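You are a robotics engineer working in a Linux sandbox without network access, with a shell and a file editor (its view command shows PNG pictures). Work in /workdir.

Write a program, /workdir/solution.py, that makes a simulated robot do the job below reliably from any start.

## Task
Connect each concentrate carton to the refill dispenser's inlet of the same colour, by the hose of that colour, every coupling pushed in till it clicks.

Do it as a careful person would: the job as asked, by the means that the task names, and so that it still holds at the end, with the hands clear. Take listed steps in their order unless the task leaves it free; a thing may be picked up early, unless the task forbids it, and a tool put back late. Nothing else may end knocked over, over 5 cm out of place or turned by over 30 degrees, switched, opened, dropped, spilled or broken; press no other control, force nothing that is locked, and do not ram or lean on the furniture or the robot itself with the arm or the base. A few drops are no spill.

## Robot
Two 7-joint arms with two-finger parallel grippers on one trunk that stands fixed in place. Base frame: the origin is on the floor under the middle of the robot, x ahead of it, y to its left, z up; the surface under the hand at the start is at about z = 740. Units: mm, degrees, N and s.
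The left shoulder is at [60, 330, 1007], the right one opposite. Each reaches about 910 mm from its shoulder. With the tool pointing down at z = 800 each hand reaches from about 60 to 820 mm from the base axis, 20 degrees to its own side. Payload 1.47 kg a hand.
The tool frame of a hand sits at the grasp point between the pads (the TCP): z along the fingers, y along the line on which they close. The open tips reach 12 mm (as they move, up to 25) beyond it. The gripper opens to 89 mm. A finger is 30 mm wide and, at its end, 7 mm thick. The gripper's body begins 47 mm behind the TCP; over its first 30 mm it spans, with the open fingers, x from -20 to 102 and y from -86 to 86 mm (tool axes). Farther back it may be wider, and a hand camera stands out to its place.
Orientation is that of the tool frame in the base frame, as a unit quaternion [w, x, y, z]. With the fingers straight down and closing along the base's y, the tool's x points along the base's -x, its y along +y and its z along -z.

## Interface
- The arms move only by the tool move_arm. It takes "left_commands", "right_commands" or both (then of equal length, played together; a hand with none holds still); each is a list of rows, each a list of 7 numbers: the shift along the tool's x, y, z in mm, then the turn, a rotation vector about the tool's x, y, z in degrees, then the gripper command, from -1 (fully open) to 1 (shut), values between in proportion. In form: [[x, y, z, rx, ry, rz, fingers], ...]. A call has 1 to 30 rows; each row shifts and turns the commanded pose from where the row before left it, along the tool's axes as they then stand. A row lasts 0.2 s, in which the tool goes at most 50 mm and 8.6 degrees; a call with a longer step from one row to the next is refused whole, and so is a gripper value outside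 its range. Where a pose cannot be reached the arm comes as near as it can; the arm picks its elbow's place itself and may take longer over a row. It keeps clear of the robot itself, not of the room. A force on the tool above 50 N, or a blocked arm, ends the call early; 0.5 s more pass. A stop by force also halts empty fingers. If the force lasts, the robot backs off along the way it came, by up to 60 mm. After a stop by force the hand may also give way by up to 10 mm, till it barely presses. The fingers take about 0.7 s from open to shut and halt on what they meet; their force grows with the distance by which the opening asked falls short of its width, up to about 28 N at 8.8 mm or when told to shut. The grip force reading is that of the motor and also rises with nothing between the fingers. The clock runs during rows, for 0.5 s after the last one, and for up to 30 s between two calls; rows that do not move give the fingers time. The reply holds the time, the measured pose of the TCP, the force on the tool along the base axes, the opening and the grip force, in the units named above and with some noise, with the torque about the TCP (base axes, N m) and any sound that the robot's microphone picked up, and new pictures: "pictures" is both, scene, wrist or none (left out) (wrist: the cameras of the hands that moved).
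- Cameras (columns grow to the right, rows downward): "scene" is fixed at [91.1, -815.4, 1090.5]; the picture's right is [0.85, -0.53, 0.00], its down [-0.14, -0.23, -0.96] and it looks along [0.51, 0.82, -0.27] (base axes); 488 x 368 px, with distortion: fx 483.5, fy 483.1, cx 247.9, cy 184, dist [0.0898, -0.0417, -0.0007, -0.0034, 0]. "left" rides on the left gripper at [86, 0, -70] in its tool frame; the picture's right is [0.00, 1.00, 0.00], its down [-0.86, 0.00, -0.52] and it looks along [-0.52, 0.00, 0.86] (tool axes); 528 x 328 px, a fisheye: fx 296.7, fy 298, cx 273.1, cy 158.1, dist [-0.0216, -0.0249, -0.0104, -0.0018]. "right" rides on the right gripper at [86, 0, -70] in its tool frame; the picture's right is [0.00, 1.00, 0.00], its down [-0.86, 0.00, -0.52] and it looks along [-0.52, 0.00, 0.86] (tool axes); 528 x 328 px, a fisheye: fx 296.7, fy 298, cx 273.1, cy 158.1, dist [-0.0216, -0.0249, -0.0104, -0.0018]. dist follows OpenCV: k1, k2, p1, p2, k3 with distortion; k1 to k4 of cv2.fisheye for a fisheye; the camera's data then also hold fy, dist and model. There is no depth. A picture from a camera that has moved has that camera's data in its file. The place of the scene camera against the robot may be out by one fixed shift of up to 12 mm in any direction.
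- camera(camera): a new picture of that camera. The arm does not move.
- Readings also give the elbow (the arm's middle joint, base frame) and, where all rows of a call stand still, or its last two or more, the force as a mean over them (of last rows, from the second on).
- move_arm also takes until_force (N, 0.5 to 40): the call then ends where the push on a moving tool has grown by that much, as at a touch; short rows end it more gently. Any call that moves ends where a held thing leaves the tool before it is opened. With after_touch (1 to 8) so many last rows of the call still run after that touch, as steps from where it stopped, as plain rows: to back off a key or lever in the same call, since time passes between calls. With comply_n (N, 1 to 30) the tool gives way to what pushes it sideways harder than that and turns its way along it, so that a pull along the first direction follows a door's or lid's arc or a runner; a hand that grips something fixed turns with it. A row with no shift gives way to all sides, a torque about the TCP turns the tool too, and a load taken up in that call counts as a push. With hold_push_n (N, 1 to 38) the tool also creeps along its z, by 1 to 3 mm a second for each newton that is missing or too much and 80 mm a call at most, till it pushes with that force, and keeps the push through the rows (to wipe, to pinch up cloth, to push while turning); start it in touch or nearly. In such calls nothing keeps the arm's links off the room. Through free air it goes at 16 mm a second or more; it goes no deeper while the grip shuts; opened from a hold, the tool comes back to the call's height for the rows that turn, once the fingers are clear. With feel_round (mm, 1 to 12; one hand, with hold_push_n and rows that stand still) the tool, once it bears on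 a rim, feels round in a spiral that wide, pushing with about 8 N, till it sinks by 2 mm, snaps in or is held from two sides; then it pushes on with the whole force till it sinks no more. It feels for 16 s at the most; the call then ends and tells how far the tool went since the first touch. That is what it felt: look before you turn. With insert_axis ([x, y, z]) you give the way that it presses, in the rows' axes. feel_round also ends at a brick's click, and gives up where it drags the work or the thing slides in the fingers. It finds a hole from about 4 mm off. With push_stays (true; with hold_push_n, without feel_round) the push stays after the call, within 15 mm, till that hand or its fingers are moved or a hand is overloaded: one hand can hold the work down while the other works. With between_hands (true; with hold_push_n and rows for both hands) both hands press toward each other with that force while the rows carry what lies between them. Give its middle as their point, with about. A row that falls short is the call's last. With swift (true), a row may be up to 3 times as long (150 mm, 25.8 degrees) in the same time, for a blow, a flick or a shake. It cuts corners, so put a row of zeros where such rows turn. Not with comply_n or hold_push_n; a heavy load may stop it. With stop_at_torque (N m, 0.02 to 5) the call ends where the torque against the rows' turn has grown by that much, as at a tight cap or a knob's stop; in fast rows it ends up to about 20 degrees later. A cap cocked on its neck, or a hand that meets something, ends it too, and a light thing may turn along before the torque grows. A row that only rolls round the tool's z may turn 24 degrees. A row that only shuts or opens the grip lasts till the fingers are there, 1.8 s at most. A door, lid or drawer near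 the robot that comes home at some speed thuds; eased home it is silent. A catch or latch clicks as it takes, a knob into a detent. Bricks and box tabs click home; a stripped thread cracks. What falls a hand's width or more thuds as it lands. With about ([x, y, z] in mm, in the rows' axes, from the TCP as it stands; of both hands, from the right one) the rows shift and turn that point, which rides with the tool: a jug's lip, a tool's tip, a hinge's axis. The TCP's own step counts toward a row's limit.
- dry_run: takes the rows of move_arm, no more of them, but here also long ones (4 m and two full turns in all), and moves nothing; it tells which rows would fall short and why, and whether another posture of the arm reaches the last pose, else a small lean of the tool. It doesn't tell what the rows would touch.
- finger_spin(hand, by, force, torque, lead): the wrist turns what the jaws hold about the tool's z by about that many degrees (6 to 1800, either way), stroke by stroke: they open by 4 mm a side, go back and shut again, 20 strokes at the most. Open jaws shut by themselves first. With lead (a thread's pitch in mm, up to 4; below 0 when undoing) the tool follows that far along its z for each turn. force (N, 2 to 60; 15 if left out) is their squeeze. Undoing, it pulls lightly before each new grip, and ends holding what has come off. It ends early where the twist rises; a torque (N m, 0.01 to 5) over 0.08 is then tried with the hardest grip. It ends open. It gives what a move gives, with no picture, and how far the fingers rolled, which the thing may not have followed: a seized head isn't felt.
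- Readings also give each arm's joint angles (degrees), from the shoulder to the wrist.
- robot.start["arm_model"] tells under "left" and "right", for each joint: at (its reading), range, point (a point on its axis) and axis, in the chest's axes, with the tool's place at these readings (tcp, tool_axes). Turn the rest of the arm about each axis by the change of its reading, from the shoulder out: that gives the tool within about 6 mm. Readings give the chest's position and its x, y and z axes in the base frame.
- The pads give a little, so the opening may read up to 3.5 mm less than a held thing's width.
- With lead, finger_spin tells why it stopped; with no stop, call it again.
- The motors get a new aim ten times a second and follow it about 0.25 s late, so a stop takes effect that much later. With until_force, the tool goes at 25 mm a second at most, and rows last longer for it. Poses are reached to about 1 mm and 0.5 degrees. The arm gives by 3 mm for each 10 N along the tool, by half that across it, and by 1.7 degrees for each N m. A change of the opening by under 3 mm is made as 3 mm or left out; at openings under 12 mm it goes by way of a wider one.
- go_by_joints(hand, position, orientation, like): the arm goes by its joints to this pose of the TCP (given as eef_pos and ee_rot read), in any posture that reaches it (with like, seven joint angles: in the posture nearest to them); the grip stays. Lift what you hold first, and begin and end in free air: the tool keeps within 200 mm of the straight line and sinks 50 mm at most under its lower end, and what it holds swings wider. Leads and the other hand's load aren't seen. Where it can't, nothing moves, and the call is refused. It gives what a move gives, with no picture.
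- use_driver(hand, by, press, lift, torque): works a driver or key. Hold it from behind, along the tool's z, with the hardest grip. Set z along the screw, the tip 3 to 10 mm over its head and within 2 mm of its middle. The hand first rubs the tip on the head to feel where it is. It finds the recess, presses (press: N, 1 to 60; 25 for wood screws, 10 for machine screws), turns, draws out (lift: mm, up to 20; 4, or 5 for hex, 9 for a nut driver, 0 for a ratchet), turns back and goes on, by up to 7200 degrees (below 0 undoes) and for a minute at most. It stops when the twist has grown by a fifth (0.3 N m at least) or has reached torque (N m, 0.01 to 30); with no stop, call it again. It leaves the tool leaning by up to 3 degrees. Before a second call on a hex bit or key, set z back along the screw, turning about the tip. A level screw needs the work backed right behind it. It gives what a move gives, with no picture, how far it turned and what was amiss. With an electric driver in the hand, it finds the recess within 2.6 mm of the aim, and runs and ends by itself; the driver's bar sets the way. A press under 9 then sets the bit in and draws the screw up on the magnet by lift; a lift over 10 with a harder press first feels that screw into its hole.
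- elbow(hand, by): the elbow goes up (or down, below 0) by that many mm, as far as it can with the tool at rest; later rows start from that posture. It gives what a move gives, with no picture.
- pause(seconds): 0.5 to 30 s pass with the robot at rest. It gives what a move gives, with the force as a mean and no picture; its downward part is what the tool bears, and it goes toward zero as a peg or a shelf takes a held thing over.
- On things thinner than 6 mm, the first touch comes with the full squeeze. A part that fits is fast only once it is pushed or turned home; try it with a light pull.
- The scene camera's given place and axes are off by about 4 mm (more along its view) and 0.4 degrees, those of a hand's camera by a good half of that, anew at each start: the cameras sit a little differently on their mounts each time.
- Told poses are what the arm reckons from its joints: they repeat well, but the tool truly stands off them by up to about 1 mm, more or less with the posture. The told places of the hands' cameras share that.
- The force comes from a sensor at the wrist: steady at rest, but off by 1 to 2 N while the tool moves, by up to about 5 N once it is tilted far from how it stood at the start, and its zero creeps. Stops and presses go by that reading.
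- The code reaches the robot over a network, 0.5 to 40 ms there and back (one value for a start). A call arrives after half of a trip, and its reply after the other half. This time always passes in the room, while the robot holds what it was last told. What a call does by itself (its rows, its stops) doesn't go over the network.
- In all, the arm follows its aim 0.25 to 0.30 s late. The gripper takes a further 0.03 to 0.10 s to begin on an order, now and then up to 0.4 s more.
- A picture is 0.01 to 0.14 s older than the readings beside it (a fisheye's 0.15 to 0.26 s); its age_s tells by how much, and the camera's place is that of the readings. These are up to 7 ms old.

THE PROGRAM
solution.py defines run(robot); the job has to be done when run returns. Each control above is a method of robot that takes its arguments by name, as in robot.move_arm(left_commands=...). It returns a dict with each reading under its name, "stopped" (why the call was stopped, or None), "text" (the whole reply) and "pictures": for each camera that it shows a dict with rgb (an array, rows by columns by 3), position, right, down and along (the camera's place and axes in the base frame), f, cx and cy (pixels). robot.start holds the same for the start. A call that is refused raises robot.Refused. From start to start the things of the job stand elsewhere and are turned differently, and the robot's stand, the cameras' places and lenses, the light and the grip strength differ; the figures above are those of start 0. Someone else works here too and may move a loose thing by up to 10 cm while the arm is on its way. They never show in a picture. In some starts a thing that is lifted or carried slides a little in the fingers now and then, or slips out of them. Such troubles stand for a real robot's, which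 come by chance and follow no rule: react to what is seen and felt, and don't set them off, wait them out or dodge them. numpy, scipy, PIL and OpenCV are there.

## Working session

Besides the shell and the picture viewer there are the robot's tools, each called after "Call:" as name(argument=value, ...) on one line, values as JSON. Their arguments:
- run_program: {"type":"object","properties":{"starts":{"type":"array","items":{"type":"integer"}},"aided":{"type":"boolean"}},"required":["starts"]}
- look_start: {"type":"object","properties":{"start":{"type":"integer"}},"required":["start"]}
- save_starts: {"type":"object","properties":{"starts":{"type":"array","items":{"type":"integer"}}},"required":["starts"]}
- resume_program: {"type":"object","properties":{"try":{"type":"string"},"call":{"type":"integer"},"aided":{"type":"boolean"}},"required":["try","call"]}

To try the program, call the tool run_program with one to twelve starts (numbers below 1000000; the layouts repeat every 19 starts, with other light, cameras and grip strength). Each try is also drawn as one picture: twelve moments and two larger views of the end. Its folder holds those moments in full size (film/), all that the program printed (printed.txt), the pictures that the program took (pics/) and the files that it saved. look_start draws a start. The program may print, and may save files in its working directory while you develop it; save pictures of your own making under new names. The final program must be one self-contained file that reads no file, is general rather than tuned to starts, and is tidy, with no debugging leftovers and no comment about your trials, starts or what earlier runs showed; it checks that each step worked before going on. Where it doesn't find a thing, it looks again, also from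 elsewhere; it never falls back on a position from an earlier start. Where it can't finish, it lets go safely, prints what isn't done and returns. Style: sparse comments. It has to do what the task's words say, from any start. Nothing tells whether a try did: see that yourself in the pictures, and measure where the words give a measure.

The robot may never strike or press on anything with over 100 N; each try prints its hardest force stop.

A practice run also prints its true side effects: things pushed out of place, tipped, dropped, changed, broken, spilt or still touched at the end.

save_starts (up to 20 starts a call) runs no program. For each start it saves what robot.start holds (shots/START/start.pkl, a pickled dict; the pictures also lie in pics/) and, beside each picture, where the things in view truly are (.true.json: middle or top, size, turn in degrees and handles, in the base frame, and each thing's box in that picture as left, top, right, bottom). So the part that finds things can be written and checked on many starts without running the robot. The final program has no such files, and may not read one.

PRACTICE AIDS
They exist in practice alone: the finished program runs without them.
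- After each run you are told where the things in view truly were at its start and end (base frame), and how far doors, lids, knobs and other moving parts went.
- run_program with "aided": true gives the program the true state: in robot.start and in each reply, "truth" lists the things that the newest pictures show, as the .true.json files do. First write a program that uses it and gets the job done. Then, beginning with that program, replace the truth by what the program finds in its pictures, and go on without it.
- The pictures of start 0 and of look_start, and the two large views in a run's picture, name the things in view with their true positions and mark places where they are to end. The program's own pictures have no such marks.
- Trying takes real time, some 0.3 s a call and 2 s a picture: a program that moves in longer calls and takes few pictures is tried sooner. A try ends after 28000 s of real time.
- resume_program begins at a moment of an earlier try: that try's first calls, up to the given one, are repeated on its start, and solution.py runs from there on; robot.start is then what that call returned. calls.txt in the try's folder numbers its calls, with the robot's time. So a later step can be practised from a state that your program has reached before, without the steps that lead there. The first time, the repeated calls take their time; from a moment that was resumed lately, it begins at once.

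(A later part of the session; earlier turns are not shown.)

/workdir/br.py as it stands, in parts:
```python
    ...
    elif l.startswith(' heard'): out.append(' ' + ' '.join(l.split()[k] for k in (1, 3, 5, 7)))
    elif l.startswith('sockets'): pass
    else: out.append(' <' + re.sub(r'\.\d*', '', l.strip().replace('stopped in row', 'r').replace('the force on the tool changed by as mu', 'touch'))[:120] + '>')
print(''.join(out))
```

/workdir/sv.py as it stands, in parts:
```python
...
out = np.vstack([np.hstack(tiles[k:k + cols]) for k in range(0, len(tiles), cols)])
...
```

```bash
cd /workdir && python - <<'EOF'
s=open('br.py').read()
s=s.replace("    elif l.startswith('sockets'): pass\n", """    elif l.startswith('sockets'): pass
    elif l.startswith(' seat doubtful'): out.append(' ?' + l.split()[2][:2])
    elif l.startswith(' stop'):
        m = re.findall(r'-?\\d+\\.\\d*', l); k = 'touch' if 'changed by' in l else 'reach' if 'out of reach' in l else 'LIMIT' if 'limit' in l else 'left' if 'left the' in l else 'felt' if 'sank' in l else l[-40:]
        out.append(' <%s@%s z%d F%d,%d,%d>' % (k, l.split()[1], float(m[2]), *map(float, m[3:6])) if k != 'felt' else '')
""")
open('br.py','w').write(s)
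EOF
python br.py 015_start1 | cut -c1-330; python sv.py 015_start1 0 20
```

```text
#0 16 17 left pink [472 18 750 ] 26 plug [536 76 780] snap 21 4.1 14.3
#1 65 66 right yellow [469 -85 749] -2 park [453 -317 749] <touch@81 z775 F0,0,0>
#2 90 91 right green [450 -206 748] -39 plug [536 -2 780] snap 28 4.4 15.2
#3 148 149 right yellow [484 43 752] 19 plug [536 -83 780] e0.7 0.0 0.0 0.0 {in hand [-0. 0. 0.1] 2.5 2.0} <no click: push 14 depth 1 touch 0 [-13 -1 5]> <felt [5 -0 4] None> snap 38 5.9 17.1
#4 221 222 left blue [419 324 751] 51 plug [539 -44 780] snap 35 5.6 18.4
#5 285 286 right yellow [450 -214 747] -34 park [453 -317 749 ]
#6 310 311 right green [397 -257 748] -62 plug [536 -164 780] snap 16 4.7 14.9
#7 357 tug 358 right yellow [534 -196 749 ] [444 -135 767 ] [-67 -18 0 ] <touch@360 z770 F0,0,2>
#8 370 tug 371 right yellow [530 -197 747] [485 -177 768] [-67 -18 0 ] <touch@373 z799 F0,0,2>
#9 383 384 left purple [524 150 750] 25 plug [536 37 780] e0.6 -5.0 -5.0 0.0 snap 30 4.5 16.3
#10 436 437 left purple [496 215 749] 31 park [453 170 749 ]
#11 460 461 left blue [339 213 751] 78 plug [536 247 780] snap 25 5.7 16.8
#12 512 513 left purple [470 181 751] 34 plug [536 340 780] {socket purple [548. 340. 780.] (([546.3, 337.9, 779.9]), (3.3), 1.0)} snap 24 4.6 17.4
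#13 565 566 left pink [455 126 750] 40 plug [536 157 780] snap 23 4.8 16.5
#14 615 tug 617 right yellow [507 -177 747] [469 -162 766] [-60 -35 0 ] ?gr
#15 630 631 right yellow [437 -223 748] -41 plug [524 -257 780] {socket yellow [536. -257. 780.] (([536.8, -258.1, 779.6]), (-15.2), 1.0)} <touch@637 z819 F-1,0,0> {socket yellow [536.8 -258.1 779.6] (([536.9, -258.1, 779.4]), (-13.2), 0.86)} <touch@645 z818 F0,0,0> {socket yellow [536.9 -258.1 779.4] (([537.3, -258.2, 779.2]), 
#16 686 687 right yellow [451 -236 747] -40 plug [525 -255 779] {socket yellow [537.3 -258.2 779.2] (([537.7, -258.2, 779. ]), (-15.0), 1.0)} {socket yellow [547.5 -258.2 779. ] (([545.3, -258.5, 779.4]), (-14.3), 1.0)} <touch@704 z815 F0,1,0> {socket yellow [547. -258.5 779.4] (([545.5, -258.5, 779.1]), (-16.0), 1.0)} <touch@72
#17 745 746 right yellow [458 -236 747] -37 plug [534 -255 779] {socket yellow [545.5 -258.5 779.1] (([544.7, -258.5, 779.8]), (-13.7), 1.0)} {socket yellow [547.3 -258.5 779.8] (([544.9, -258.6, 779.5]), (-14.8), 1.0)} {socket yellow [547.3 -258.6 779.5] (([545.2, -258.5, 779.2]), (-14.3), 1.0)} <touch@785 z820 F0,0,-1> <touch@
#18 803 804 right yellow [456 -236 748 ] -39 plug [533 -255 779] {socket yellow [545.2 -258.5 779.2] (([545. , -258.5, 779.4]), (-14.2), 1.0)} {socket yellow [547.1 -258.5 779.4] (([544.9, -258.4, 779.5]), (-16.6), 1.0)} {socket yellow [547.7 -258.4 779.5] (([545.3, -258.5, 779.4]), (-16.5), 1.0)} <touch@845 z821 F0,1,1> <touch@
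#19 863 864 right yellow [459 -234 748] -38 plug [533 -255 779] {socket yellow [545.3 -258.5 779.4] (([545. , -258.6, 779.6]), (-15.6), 1.0)} {socket yellow [547.2 -258.6 779.6] (([544.7, -258.6, 779.9]), (-15.4), 1.0)} {socket yellow [547.5 -258.6 779.9] (([545.1, -258.6, 779.6]), (-15.2), 1.0)} <touch@903 z818 F0,0,0> <touch@9
#20 921 922 right yellow [457 -236 746] -39 plug [533 -255 779] {socket yellow [545.1 -258.6 779.6] (([544.9, -258.5, 779.9]), (-15.3), 1.0)} {socket yellow [547.3 -258.5 779.9] (([545.7, -258.5, 779.1]), (-14.5), 1.0)} {socket yellow [547.1 -258.5 779.1] (([545.2, -258.3, 779.4]), (-14.3), 1.0)} <touch@961 z816 F0,0,0> <touch@9
#21 979 980 right yellow [456 -237 747] -39 plug [533 -255 779] {socket yellow [545.2 -258.3 779.4] (([545.6, -258.3, 779. ]), (-14.4), 1.0)} <touch@987 z815 F0,1,0> {socket yellow [547.1 -258.3 779. ] (([545.2, -258.4, 779.4]), (-13.9), 1.0)} {socket yellow [547.1 -258.4 779.4] (([544.8, -258.2, 779.8]), (-14.8), 1.0)} {in hand
#22 1038 1039 right yellow [458 -236 748] -40 plug [533 -255 779] {socket yellow [544.8 -258.2 779.8] (([545.5, -258.3, 779.4]), (-15.3), 1.0)} <touch@1046 z814 F0,1,0> {socket yellow [547.5 -258.3 779.4] (([545.2, -258.2, 779.4]), (-14.6), 1.0)} {socket yellow [547.3 -258.2 779.4] (([545.7, -258.2, 779. ]), (-14.5), 1.0)} <touc
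#23 1095 1096 right yellow [457 -237 748 ] -40 plug [534 -255 779 ] {socket yellow [545.7 -258.2 779. ] (([545.2, -258. , 779.7]), (-16.3), 1.0)} {socket yellow [547.7 -258. 779.7] (([544.8, -258.2, 779.6]), (-13.6), 1.0)} <touch@1113 z816 F0,1,0> {socket yellow [547.2 -258.2 779.6] (([545.1, -258.3, 779.5]), (-14.3), 1.0)} {in 
#24 1153 1154 right yellow [458 -238 748 ] -41 plug [533 -255 779] {socket yellow [545.1 -258.3 779.5] (([545.2, -258.3, 779.4]), (-16.5), 1.0)} {socket yellow [547.5 -258.3 779.4] (([545.2, -258.4, 779.5]), (-13.6), 1.0)} <touch@1171 z815 F0,1,0> {socket yellow [546.9 -258.4 779.5] (([545.5, -258.1, 779.1]), (-15.2), 1.0)} <tou
#25 1212 1213 right yellow [441 -244 747] -44 plug [533 -255 779] {socket yellow [545.5 -258.1 779.1] (([545.8, -258.2, 778.8]), (-14.9), 1.0)} {socket yellow [547.2 -258.2 778.8] (([545. , -258.3, 779.5]), (-14.4), 1.0)} <touch@1230 z815 F0,1,0> {socket yellow [547. -258.3 779.5] (([545.3, -258.3, 779.1]), (-15.0), 1.0)} F[-0.2
#26 1270 1271 right yellow [441 -245 750] -46 plug [533 -255 779] {socket yellow [545.3 -258.3 779.1] (([545.1, -258. , 779.6]), (-14.0), 1.0)} <touch@1278 z816 F0,1,0> {socket yellow [547.1 -258. 779.6] (([545. , -258.3, 779.5]), (-14.7), 1.0)} <touch@1288 z815 F0,0,0> {socket yellow [547.1 -258.3 779.5] (([545.2, -258.1, 779.2
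#27 1344 <cpu 157 calls 1344>
28 (1435, 1539, 3)
```

View /workdir/v/s.png

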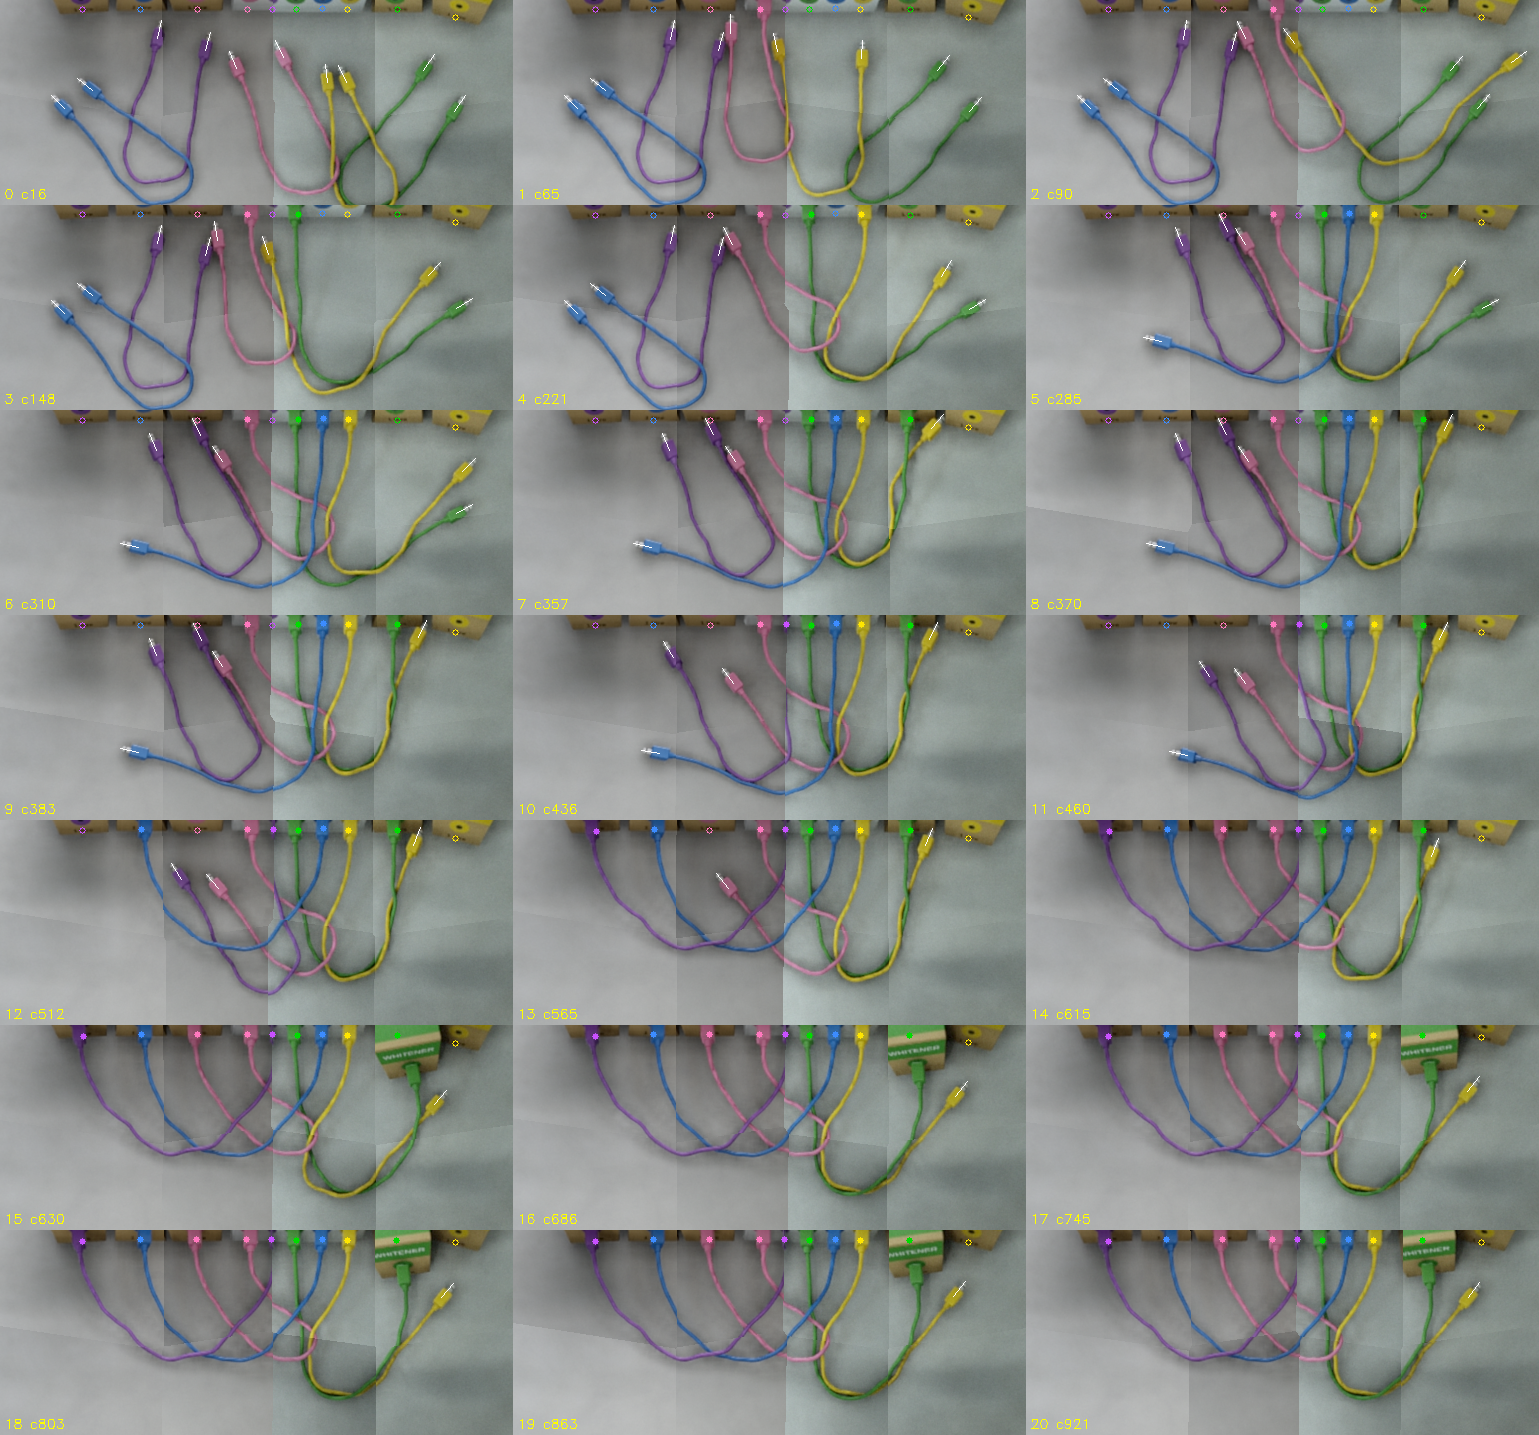

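```bash
cd /workdir; ls; wc -l src/*.py ex/harness.py; cat src/a_core.py src/d_motion.py
```

```text
br.py
build.sh
cache
cam.py
dev.py
ed.py
ex
k2.py
kin.py
lg.py
m1.py
m2.py
m3.py
m4.py
m5.py
mont.py
pics
runs
shots
show.py
solution.py
src
start0
sv.py
t1.py
t10.py
t11.py
t12.py
t13.py
t14.py
t15.py
t16.py
t17.py
t18.py
t19.py
t2.py
t20.py
t21.py
t22.py
t3.py
t4.py
t5.py
t6.py
t7.py
t8.py
t9.py
top.py
tr.py
v
  211 src/a_core.py
  344 src/b_vision.py
  155 src/c_plan.py
  168 src/d_motion.py
  124 src/e_scene.py
  430 src/f_job.py
   42 ex/harness.py
 1474 total
"""Connects each concentrate carton to the dispenser's inlet of its colour, by the hose of that colour."""
from dataclasses import dataclass

import cv2
import numpy as np
from scipy import ndimage
from scipy.optimize import least_squares
from scipy.spatial.transform import Rotation

# Direction in the plane of log(R/G) and log(B/G): hue, its spread (degrees), and the usual strength.
COLOURS = {
    "pink": (27, 13, 0.85),
    "purple": (55, 13, 1.00),
    "blue": (142, 30, 0.80),
    "green": (233, 24, 1.20),
    "yellow": (275, 14, 1.45),
}
UP = np.array([0.0, 0.0, 1.0])

# A coupling, along its axis from the middle of its square body (mm).
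BODY_HALF, BODY_SIDE, BODY_ROUNDING, NOSE_TIP, HOSE_RADIUS = 13.0, 18.0, 2.0, 27.0, 3.0
HOSE_LENGTH = 520.0  # between the middles of its couplings
DISC_RADIUS, HOLE_RADIUS, SOCKET_HEIGHT = 14.5, 4.6, 40.0

FINGER_REACH, FINGER_HALF, FINGER_THICK, FULL_OPENING = 25.0, 15.0, 7.0, 89.0
# Outline of a wide-open finger in the tool frame, as the hand's camera sees it: ends of four edges.
FINGER_EDGES = np.array([
    [[14.5, 52.3, -2.0], [14.5, 52.3, 9.0]],
    [[14.5, 51.3, 11.2], [14.5, 48.2, 11.2]],
    [[8.5, 45.2, 11.2], [-9.5, 45.2, 11.2]],
    [[-15.5, 45.6, 5.0], [-15.5, 45.6, -15.0]],
])


def heading(yaw):
    return np.array([np.cos(np.radians(yaw)), np.sin(np.radians(yaw)), 0.0])


def unit(vectors):
    return vectors / (np.linalg.norm(vectors, axis=-1, keepdims=True) + 1e-12)


def wrap(angle):
    return (angle + 180.0) % 360.0 - 180.0


def axes(yaw, pitch=0.0, roll=0.0):
    """Columns: ahead, left, up. A positive pitch raises the front."""
    return Rotation.from_euler("xyz", [roll, -pitch, yaw], degrees=True).as_matrix()


def tool_axes(yaw=0.0, tilt=0.0):
    """Fingers down and the camera behind them; a positive tilt sets the tips ahead of the wrist."""
    return axes(yaw, tilt) * [-1.0, 1.0, -1.0]


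def sample(image, uv):
    flat = np.clip(uv, -1e4, 1e4).astype("f4").reshape(-1, 2)
    padded = np.resize(flat, (-(-len(flat) // 256), 256, 2))
    values = cv2.remap(image, padded, None, cv2.INTER_LINEAR, borderMode=cv2.BORDER_REPLICATE)
    return values.reshape(-1, *image.shape[2:])[:len(flat)].reshape(np.shape(uv)[:-1] + image.shape[2:])


class View:
    """A hand camera's picture with its pose and a soft mask for each hose colour."""

    def __init__(self, picture, tcp, tool, width, mount, richness):
        self.picture, self.tcp, self.tool = picture, tcp, tool
        self.rgb = np.asarray(picture["rgb"], np.float32)
        self.focal = np.array([picture["f"], picture["fy"]], float)
        self.centre = np.array([picture["cx"], picture["cy"]], float)
        self.dist = np.array(picture["dist"], float)
        u, _, vt = np.linalg.svd(np.array([picture["right"], picture["down"], picture["along"]], float))
        self.told = u @ vt
        self.set_mount(mount)
        self.light = np.log(self.rgb.mean(axis=2) + 6.0)
        self.clear = self._clear(width)
        self.chroma = self._chroma()
        self.set_richness(richness)

    def set_mount(self, mount):
        self.origin = np.asarray(self.picture["position"], float) + mount[:3] @ self.told
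        self.axes = Rotation.from_rotvec(mount[3:], degrees=True).as_matrix() @ self.told

    def _chroma(self):
        """Log colour ratios against the light's own cast."""
        smooth = cv2.GaussianBlur(self.rgb, (0, 0), 0.6)
        level = cv2.GaussianBlur(self.rgb.max(axis=2), (0, 0), 2.0)
        dim = np.clip((40.0 - level) / 25.0, 0, 1)[..., None]
        smooth = smooth * (1 - dim) + cv2.GaussianBlur(self.rgb, (0, 0), 1.3) * dim
        logs = np.log(smooth + 2.5)
        chroma = logs[..., [0, 2]] - logs[..., [1]]
        grey = (smooth.min(axis=2) > 18) & (smooth.max(axis=2) < 245) & (np.linalg.norm(chroma, axis=2) < 0.35)
        if grey.sum() > 500:
            chroma -= np.median(chroma[grey], axis=0)
        coarse = np.where(np.linalg.norm(chroma, axis=2, keepdims=True) < 0.25, chroma, 0.0)[::4, ::4]
        cast = [cv2.medianBlur(np.uint8(128.5 + 400 * coarse[..., k]), 25) for k in (0, 1)]
        return chroma - (cv2.resize(np.dstack(cast), chroma.shape[1::-1]) - np.float32(128)) / 400

    def set_richness(self, richness):
        hue = np.degrees(np.arctan2(self.chroma[..., 1], self.chroma[..., 0]))
        # Glare adds white, so a bright pixel needs less colour to count.
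        darkest = cv2.GaussianBlur(self.rgb.min(axis=2), (0, 0), 0.8)
        glare = np.clip(2.6 * darkest / np.percentile(darkest, 80), 1.0, 2.8)
        strength = np.linalg.norm(self.chroma, axis=2) * glare
        self.tints = {}
        for (name, (middle, spread, usual)), rich in zip(COLOURS.items(), richness):
            likeness = np.clip((spread - np.abs(wrap(hue - middle))) / 5.0 + 0.5, 0, 1)
            self.tints[name] = (likeness * strength / (usual * rich)).astype("f4")
        self.masks = {name: np.clip((tint - 0.3) / 0.4, 0, 1) for name, tint in self.tints.items()}
        self.coloured = np.max(list(self.masks.values()), axis=0)

    def _clear(self, width):
        """One where the picture shows the room, zero on the fingers and at the rim."""
        rows, cols = np.indices(self.light.shape)
        clear = (np.hypot(cols - self.centre[0], rows - self.centre[1]) < 0.93 * self.focal[0]).astype("f4")
        clear[[0, -1]] = clear[:, [0, -1]] = 0
        reach = FINGER_REACH - 12.0 * (width / FULL_OPENING) ** 3
        for side in (-1, 1):
            for low, high in (((-17, 0, -30), (17, 10, reach + 1)), ((-20, 2, -47), (22, 40, reach - 30))):
                box = np.stack(np.meshgrid(*np.linspace(low, high, 3).T), axis=-1).reshape(-1, 3)
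                corners = self.tcp + ((box + [0, width / 2, 0]) * [1, side, 1]) @ self.tool.T
                cv2.fillConvexPoly(clear, cv2.convexHull(np.round(self.project(corners)).astype(np.int32)), 0.0)
        return clear

    def _bend(self, angle):
        a = angle * angle
        return 1 + a * (self.dist[0] + a * (self.dist[1] + a * (self.dist[2] + a * self.dist[3])))

    def project(self, points):
        q = (np.asarray(points, float) - self.origin) @ self.axes.T
        radius = np.hypot(q[..., 0], q[..., 1]) + 1e-9
        angle = np.arctan2(radius, q[..., 2])
        bent = angle * self._bend(np.minimum(angle, 1.15))
        return q[..., :2] * (bent / radius)[..., None] * self.focal + self.centre

    def scale(self, point):
        """Pixels for each millimetre at a point."""
        return self.focal[0] / np.linalg.norm(point - self.origin)

    def ray(self, uv):
        d = (np.asarray(uv, float) - self.centre) / self.focal
        bent = np.linalg.norm(d, axis=-1) + 1e-9
        angle = bent
        for _ in range(8):
            angle = bent / self._bend(np.minimum(angle, 1.15))
        return np.concatenate([d * (np.sin(angle) / bent)[..., None], np.cos(angle)[..., None]], axis=-1) @ self.axes

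    def at_height(self, uv, z):
        ray = self.ray(uv)
        return self.origin + ray * ((z - self.origin[2]) / np.minimum(ray[..., 2], -1e-3))[..., None]


def find_edges(image, uv, normals, reach):
    """How far along each normal the image rises most steeply, and by how much per pixel."""
    steps = np.arange(-reach - 1, reach + 1.01, 0.25)
    profile = sample(image, uv[:, None] + steps[:, None] * normals[:, None])
    slope = ndimage.gaussian_filter1d(profile, 2.5, axis=1, order=1, mode="nearest") * 4
    peak = slope[:, 4:-4].argmax(axis=1) + 4
    rows = np.arange(len(uv))
    before, top, after = slope[rows, peak - 1], slope[rows, peak], slope[rows, peak + 1]
    fine = np.clip(0.5 * (before - after) / np.minimum(before - 2 * top + after, -1e-9), -1, 1)
    return steps[peak] + 0.25 * fine, top


def measure_richness(views):
    """How strongly this camera shows each hose colour."""
    levels = []
    for name in COLOURS:
        tints = np.concatenate([view.tints[name][view.masks[name] > 0] for view in views])
        levels.append(np.percentile(tints, 75) if len(tints) > 400 else 1.0)
    return np.clip(np.array(levels) / np.median(levels), 0.8, 1.1) * np.clip(np.median(levels), 0.5, 1.3)


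def calibrate_mount(views):
    """The camera's true seat on the hand, from the wide-open fingers in its pictures."""
    view = views[0]
    along = np.linspace(0, 1, 8)[:, None, None]
    half = (FINGER_EDGES[:, 0] * (1 - along) + FINGER_EDGES[:, 1] * along).reshape(-1, 3)
    ahead = np.tile(FINGER_EDGES[:, 1] - FINGER_EDGES[:, 0], (8, 1))
    outline = np.vstack([half, half * [1, -1, 1]])
    tangent = np.vstack([ahead, ahead * [1, -1, 1]])
    in_camera = np.mean([(v.tcp + outline @ v.tool.T - v.picture["position"]) @ v.told.T for v in views], axis=0)
    points = view.picture["position"] + in_camera @ view.told

    def pixels(mount):
        view.set_mount(mount)
        return view.project(points)

    uv = pixels(np.zeros(6))
    run = view.project(points + 0.05 * tangent @ view.tool.T) - uv
    normals = np.stack([run[:, 1], -run[:, 0]], axis=1) / np.linalg.norm(run, axis=1, keepdims=True)
    normals[:len(half)] *= -1
    image = np.mean([v.rgb.mean(axis=2) for v in views], axis=0)
    light = cv2.GaussianBlur(np.log(image + 10), (0, 0), 0.8)
    rates = np.stack([pixels(step) - uv for step in np.eye(6)[:3]])
    grid = np.mgrid[-6:6.1:0.4, -6:6.1:0.4, -6:6.1:1.0].reshape(3, -1).T
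    spots = uv + np.tensordot(grid, rates, 1)
    rise = sample(light, spots + 1.5 * normals) - sample(light, spots - 1.5 * normals)
    fit = np.r_[grid[np.minimum(rise, 0.5).mean(axis=1).argmax()], np.zeros(4)]
    for reach in (3.0, 2.0):
        uv = pixels(fit[:6])
        shift, slope = find_edges(image, uv, normals, reach)
        weight = np.clip(slope / 8.0, 0, 1)

        def errors(x):
            miss = ((pixels(x[:6]) - uv) * normals).sum(axis=1) + x[6] - shift
            return np.r_[miss * weight, x[3:6] * 4.0, x[6]]

        fit = least_squares(errors, fit, loss="soft_l1", f_scale=0.3).x
    return fit[:6]


GRIP_TILT, APPROACH_OPENING, ROW_HEIGHT = 12.0, 26.0, 100.0
GRIP_OFFSET = np.array([-12.0, 0.0, 20.6])  # the TCP in the frame of the coupling it holds
# Outermost points of a nearly shut hand in the tool frame: fingertips, knuckles, palm, camera, front box.
HAND_POINTS = np.array([[x, y * side, z] for side in (-1, 1) for x, y, z in (
    (-15, 20, 25.5), (15, 20, 25.5), (-15, 27, 16), (-8, 66, -40), (8, 66, -40), (-25, 52, -45), (25, 52, -45),
    (105, 18, -60), (-57, 20, -77))])
# The last joint's dead zone lies about straight ahead, so each posture serves one side of it.
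ELBOW_OUT, ELBOW_IN = (50, -48, -46, 131, -33, 87, -163), (-59, -36, 34, 133, 19, 79, 145)


def grip_pose(coupling, table, along=0.0, lift=0.0):
    frame = axes(coupling.yaw, coupling.pitch if abs(coupling.pitch) > 7 else 0.0)
    tool = frame @ tool_axes(0, GRIP_TILT)
    position = coupling.centre + frame @ GRIP_OFFSET + along * heading(coupling.yaw)
    lowest = (position + HAND_POINTS @ tool.T)[:, 2].min()
    return position + UP * max(0.0, table + 1.0 + lift - lowest), tool


def seated(socket):
    """A coupling that is home in this socket."""
    return Coupling(socket.colour, socket.centre - (BODY_HALF - 1) * socket.inward, socket.yaw, score=1.0, socket=socket)


class Rig:
    """The robot, its newest readings and its two arms."""

    def __init__(self, robot):
        self.robot = robot
        self.state = robot.start
        self.arms = [Arm(self, "right", -1.0), Arm(self, "left", 1.0)]

    def call(self, control, **arguments):
        self.state = getattr(self.robot, control)(**arguments)
        return self.state

    def play(self, rows_by_arm, still=0, **options):
        """Runs rows of one or both arms together; false if they were stopped or fell short."""
        count = max(map(len, rows_by_arm.values())) + still
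        for first in range(0, count, 30):
            commands = {}
            for arm, rows in rows_by_arm.items():
                commands.update(arm.commands((list(rows) + [np.zeros(6)] * count)[first:min(first + 30, count)]))
            reply = self.call("move_arm", **commands, **options)
            if reply["stopped"] or any("out of reach" in key for key in reply):
                note("   stop", len(LOG), *[(a.name, a.position, a.force) for a in rows_by_arm], (reply["stopped"] or "out of reach")[:70])  # dev
                return False
        return True

    def look_from(self, poses):
        """A view from the camera of each of these arms, at its pose."""
        if self.play({arm: arm.rows([pose]) for arm, pose in poses.items()}, still=5, pictures="wrist"):
            if all(arm.name in self.state["pictures"] for arm in poses):
                return [arm.view() for arm in poses]
        self.play({arm: [] for arm in poses}, still=4)
        return [arm.look() for arm in poses]

    def withdraw(self):
        self.play({arm: arm.rows([(arm.rest, tool_axes())]) for arm in self.arms})


class Arm:
    def __init__(self, rig, name, side):
        self.rig, self.name, self.side = rig, name, side
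        self.shoulder = np.array([60.0, 330.0 * side, 1007.0])
        self.rest = np.array([380.0, 420.0 * side, 1030.0])
        self.opening = FULL_OPENING
        self.mount, self.richness = np.zeros(6), np.ones(len(COLOURS))

    def reading(self, key):
        return np.array(self.rig.state[f"{self.name}_{key}"], float)

    @property
    def position(self):
        return self.reading("eef_pos")

    @property
    def tool(self):
        return Rotation.from_quat(np.roll(self.reading("ee_rot"), -1)).as_matrix()

    @property
    def width(self):
        return float(self.reading("width"))

    @property
    def force(self):
        return self.reading("mean force" if f"{self.name}_mean force" in self.rig.state else "ft_force")

    def strain(self, posture, pose):
        """Below 1 where this posture suits a pose, by the arm's stretch and the last joint's range."""
        position, tool = pose
        run = position - 250.0 * tool[:, 2] - self.shoulder
        turn = wrap(np.degrees(np.arctan2(-tool[0, 1], tool[1, 1]) - np.arctan2(run[1], run[0]))) * self.side
        turn = turn if posture is ELBOW_IN else -turn
        return max(np.linalg.norm(run) / 712.0, 0.0 if turn > 150 else 0.8 + turn / 190.0)

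    def rows(self, way, step=45.0, turn=8.0):
        """Rows that lead from the present pose through poses of (position, tool axes or None)."""
        position, tool, rows = self.position, self.tool, []
        for goal, goal_tool in way:
            twist = np.zeros(3) if goal_tool is None else Rotation.from_matrix(tool.T @ goal_tool).as_rotvec(True)
            count = max(1, int(np.ceil(max(np.linalg.norm(goal - position) / step, np.linalg.norm(twist) / turn))))
            for _ in range(count):
                rows.append([*(tool.T @ (goal - position) / count), *(twist / count)])
                tool = tool @ Rotation.from_rotvec(twist / count, degrees=True).as_matrix()
            position = goal
        return rows

    def commands(self, rows):
        fingers = 1.0 - 2.0 * self.opening / FULL_OPENING
        return {f"{self.name}_commands": [[*map(float, row), fingers] for row in rows]}

    def play(self, rows, still=0, **options):
        return self.rig.play({self: rows}, still, **options)

    def move(self, *way, step=45.0, still=0, **options):
        return self.play(self.rows(way, step), still, **options)

    def shift(self, by, step=45.0, still=0, **options):
        return self.move((self.position + by, None), step=step, still=still, **options)

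    def feel_to(self, *way, limit=6.0):
        """Goes slowly and stops at a touch."""
        return self.move(*way, step=5.0, until_force=limit)

    def settle(self, position, tool, tolerance=0.5):
        for _ in range(3):
            if np.linalg.norm(self.position - position) > tolerance:
                self.move((position, tool), step=10.0, still=2)

    def grip(self, opening):
        self.opening = opening
        self.play([], still=3)

    def reaches(self, way):
        rows = self.rows(way, 200.0, 40.0)[:30]
        try:
            return not any("fall short" in key for key in self.rig.robot.dry_run(**self.commands(rows)))
        except self.rig.robot.Refused:
            return False

    def withdraw(self, posture=ELBOW_OUT):
        """Goes up to the resting place and takes a posture there."""
        position = self.position
        if position[2] < self.rest[2] - 100:
            self.move((np.array([position[0] - 20, position[1], self.rest[2] - 80]), None))
        self.opening = FULL_OPENING
        if np.linalg.norm(self.position - self.rest) > 5:
            self.move((self.rest, None))
        if np.abs(self.reading("joint angles") - posture).max() > 25:
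            upright = np.roll(Rotation.from_matrix(tool_axes()).as_quat(), 1)
            try:
                self.rig.call("go_by_joints", hand=self.name, position=self.rest.tolist(), orientation=upright.tolist(),
                              like=list(posture))
            except self.rig.robot.Refused:
                note("   posture refused", self.name, self.reading("joint angles").round())  # dev
                self.move((self.rest, tool_axes()))

    def look_from(self, position, tool):
        return self.rig.look_from({self: (position, tool)})[0]

    def look(self):
        return self.view(self.rig.robot.camera(camera=self.name))

    def view(self, reply=None):
        picture = (reply or self.rig.state)["pictures"][self.name]
        return View(picture, self.position, self.tool, self.width, self.mount, self.richness)
```

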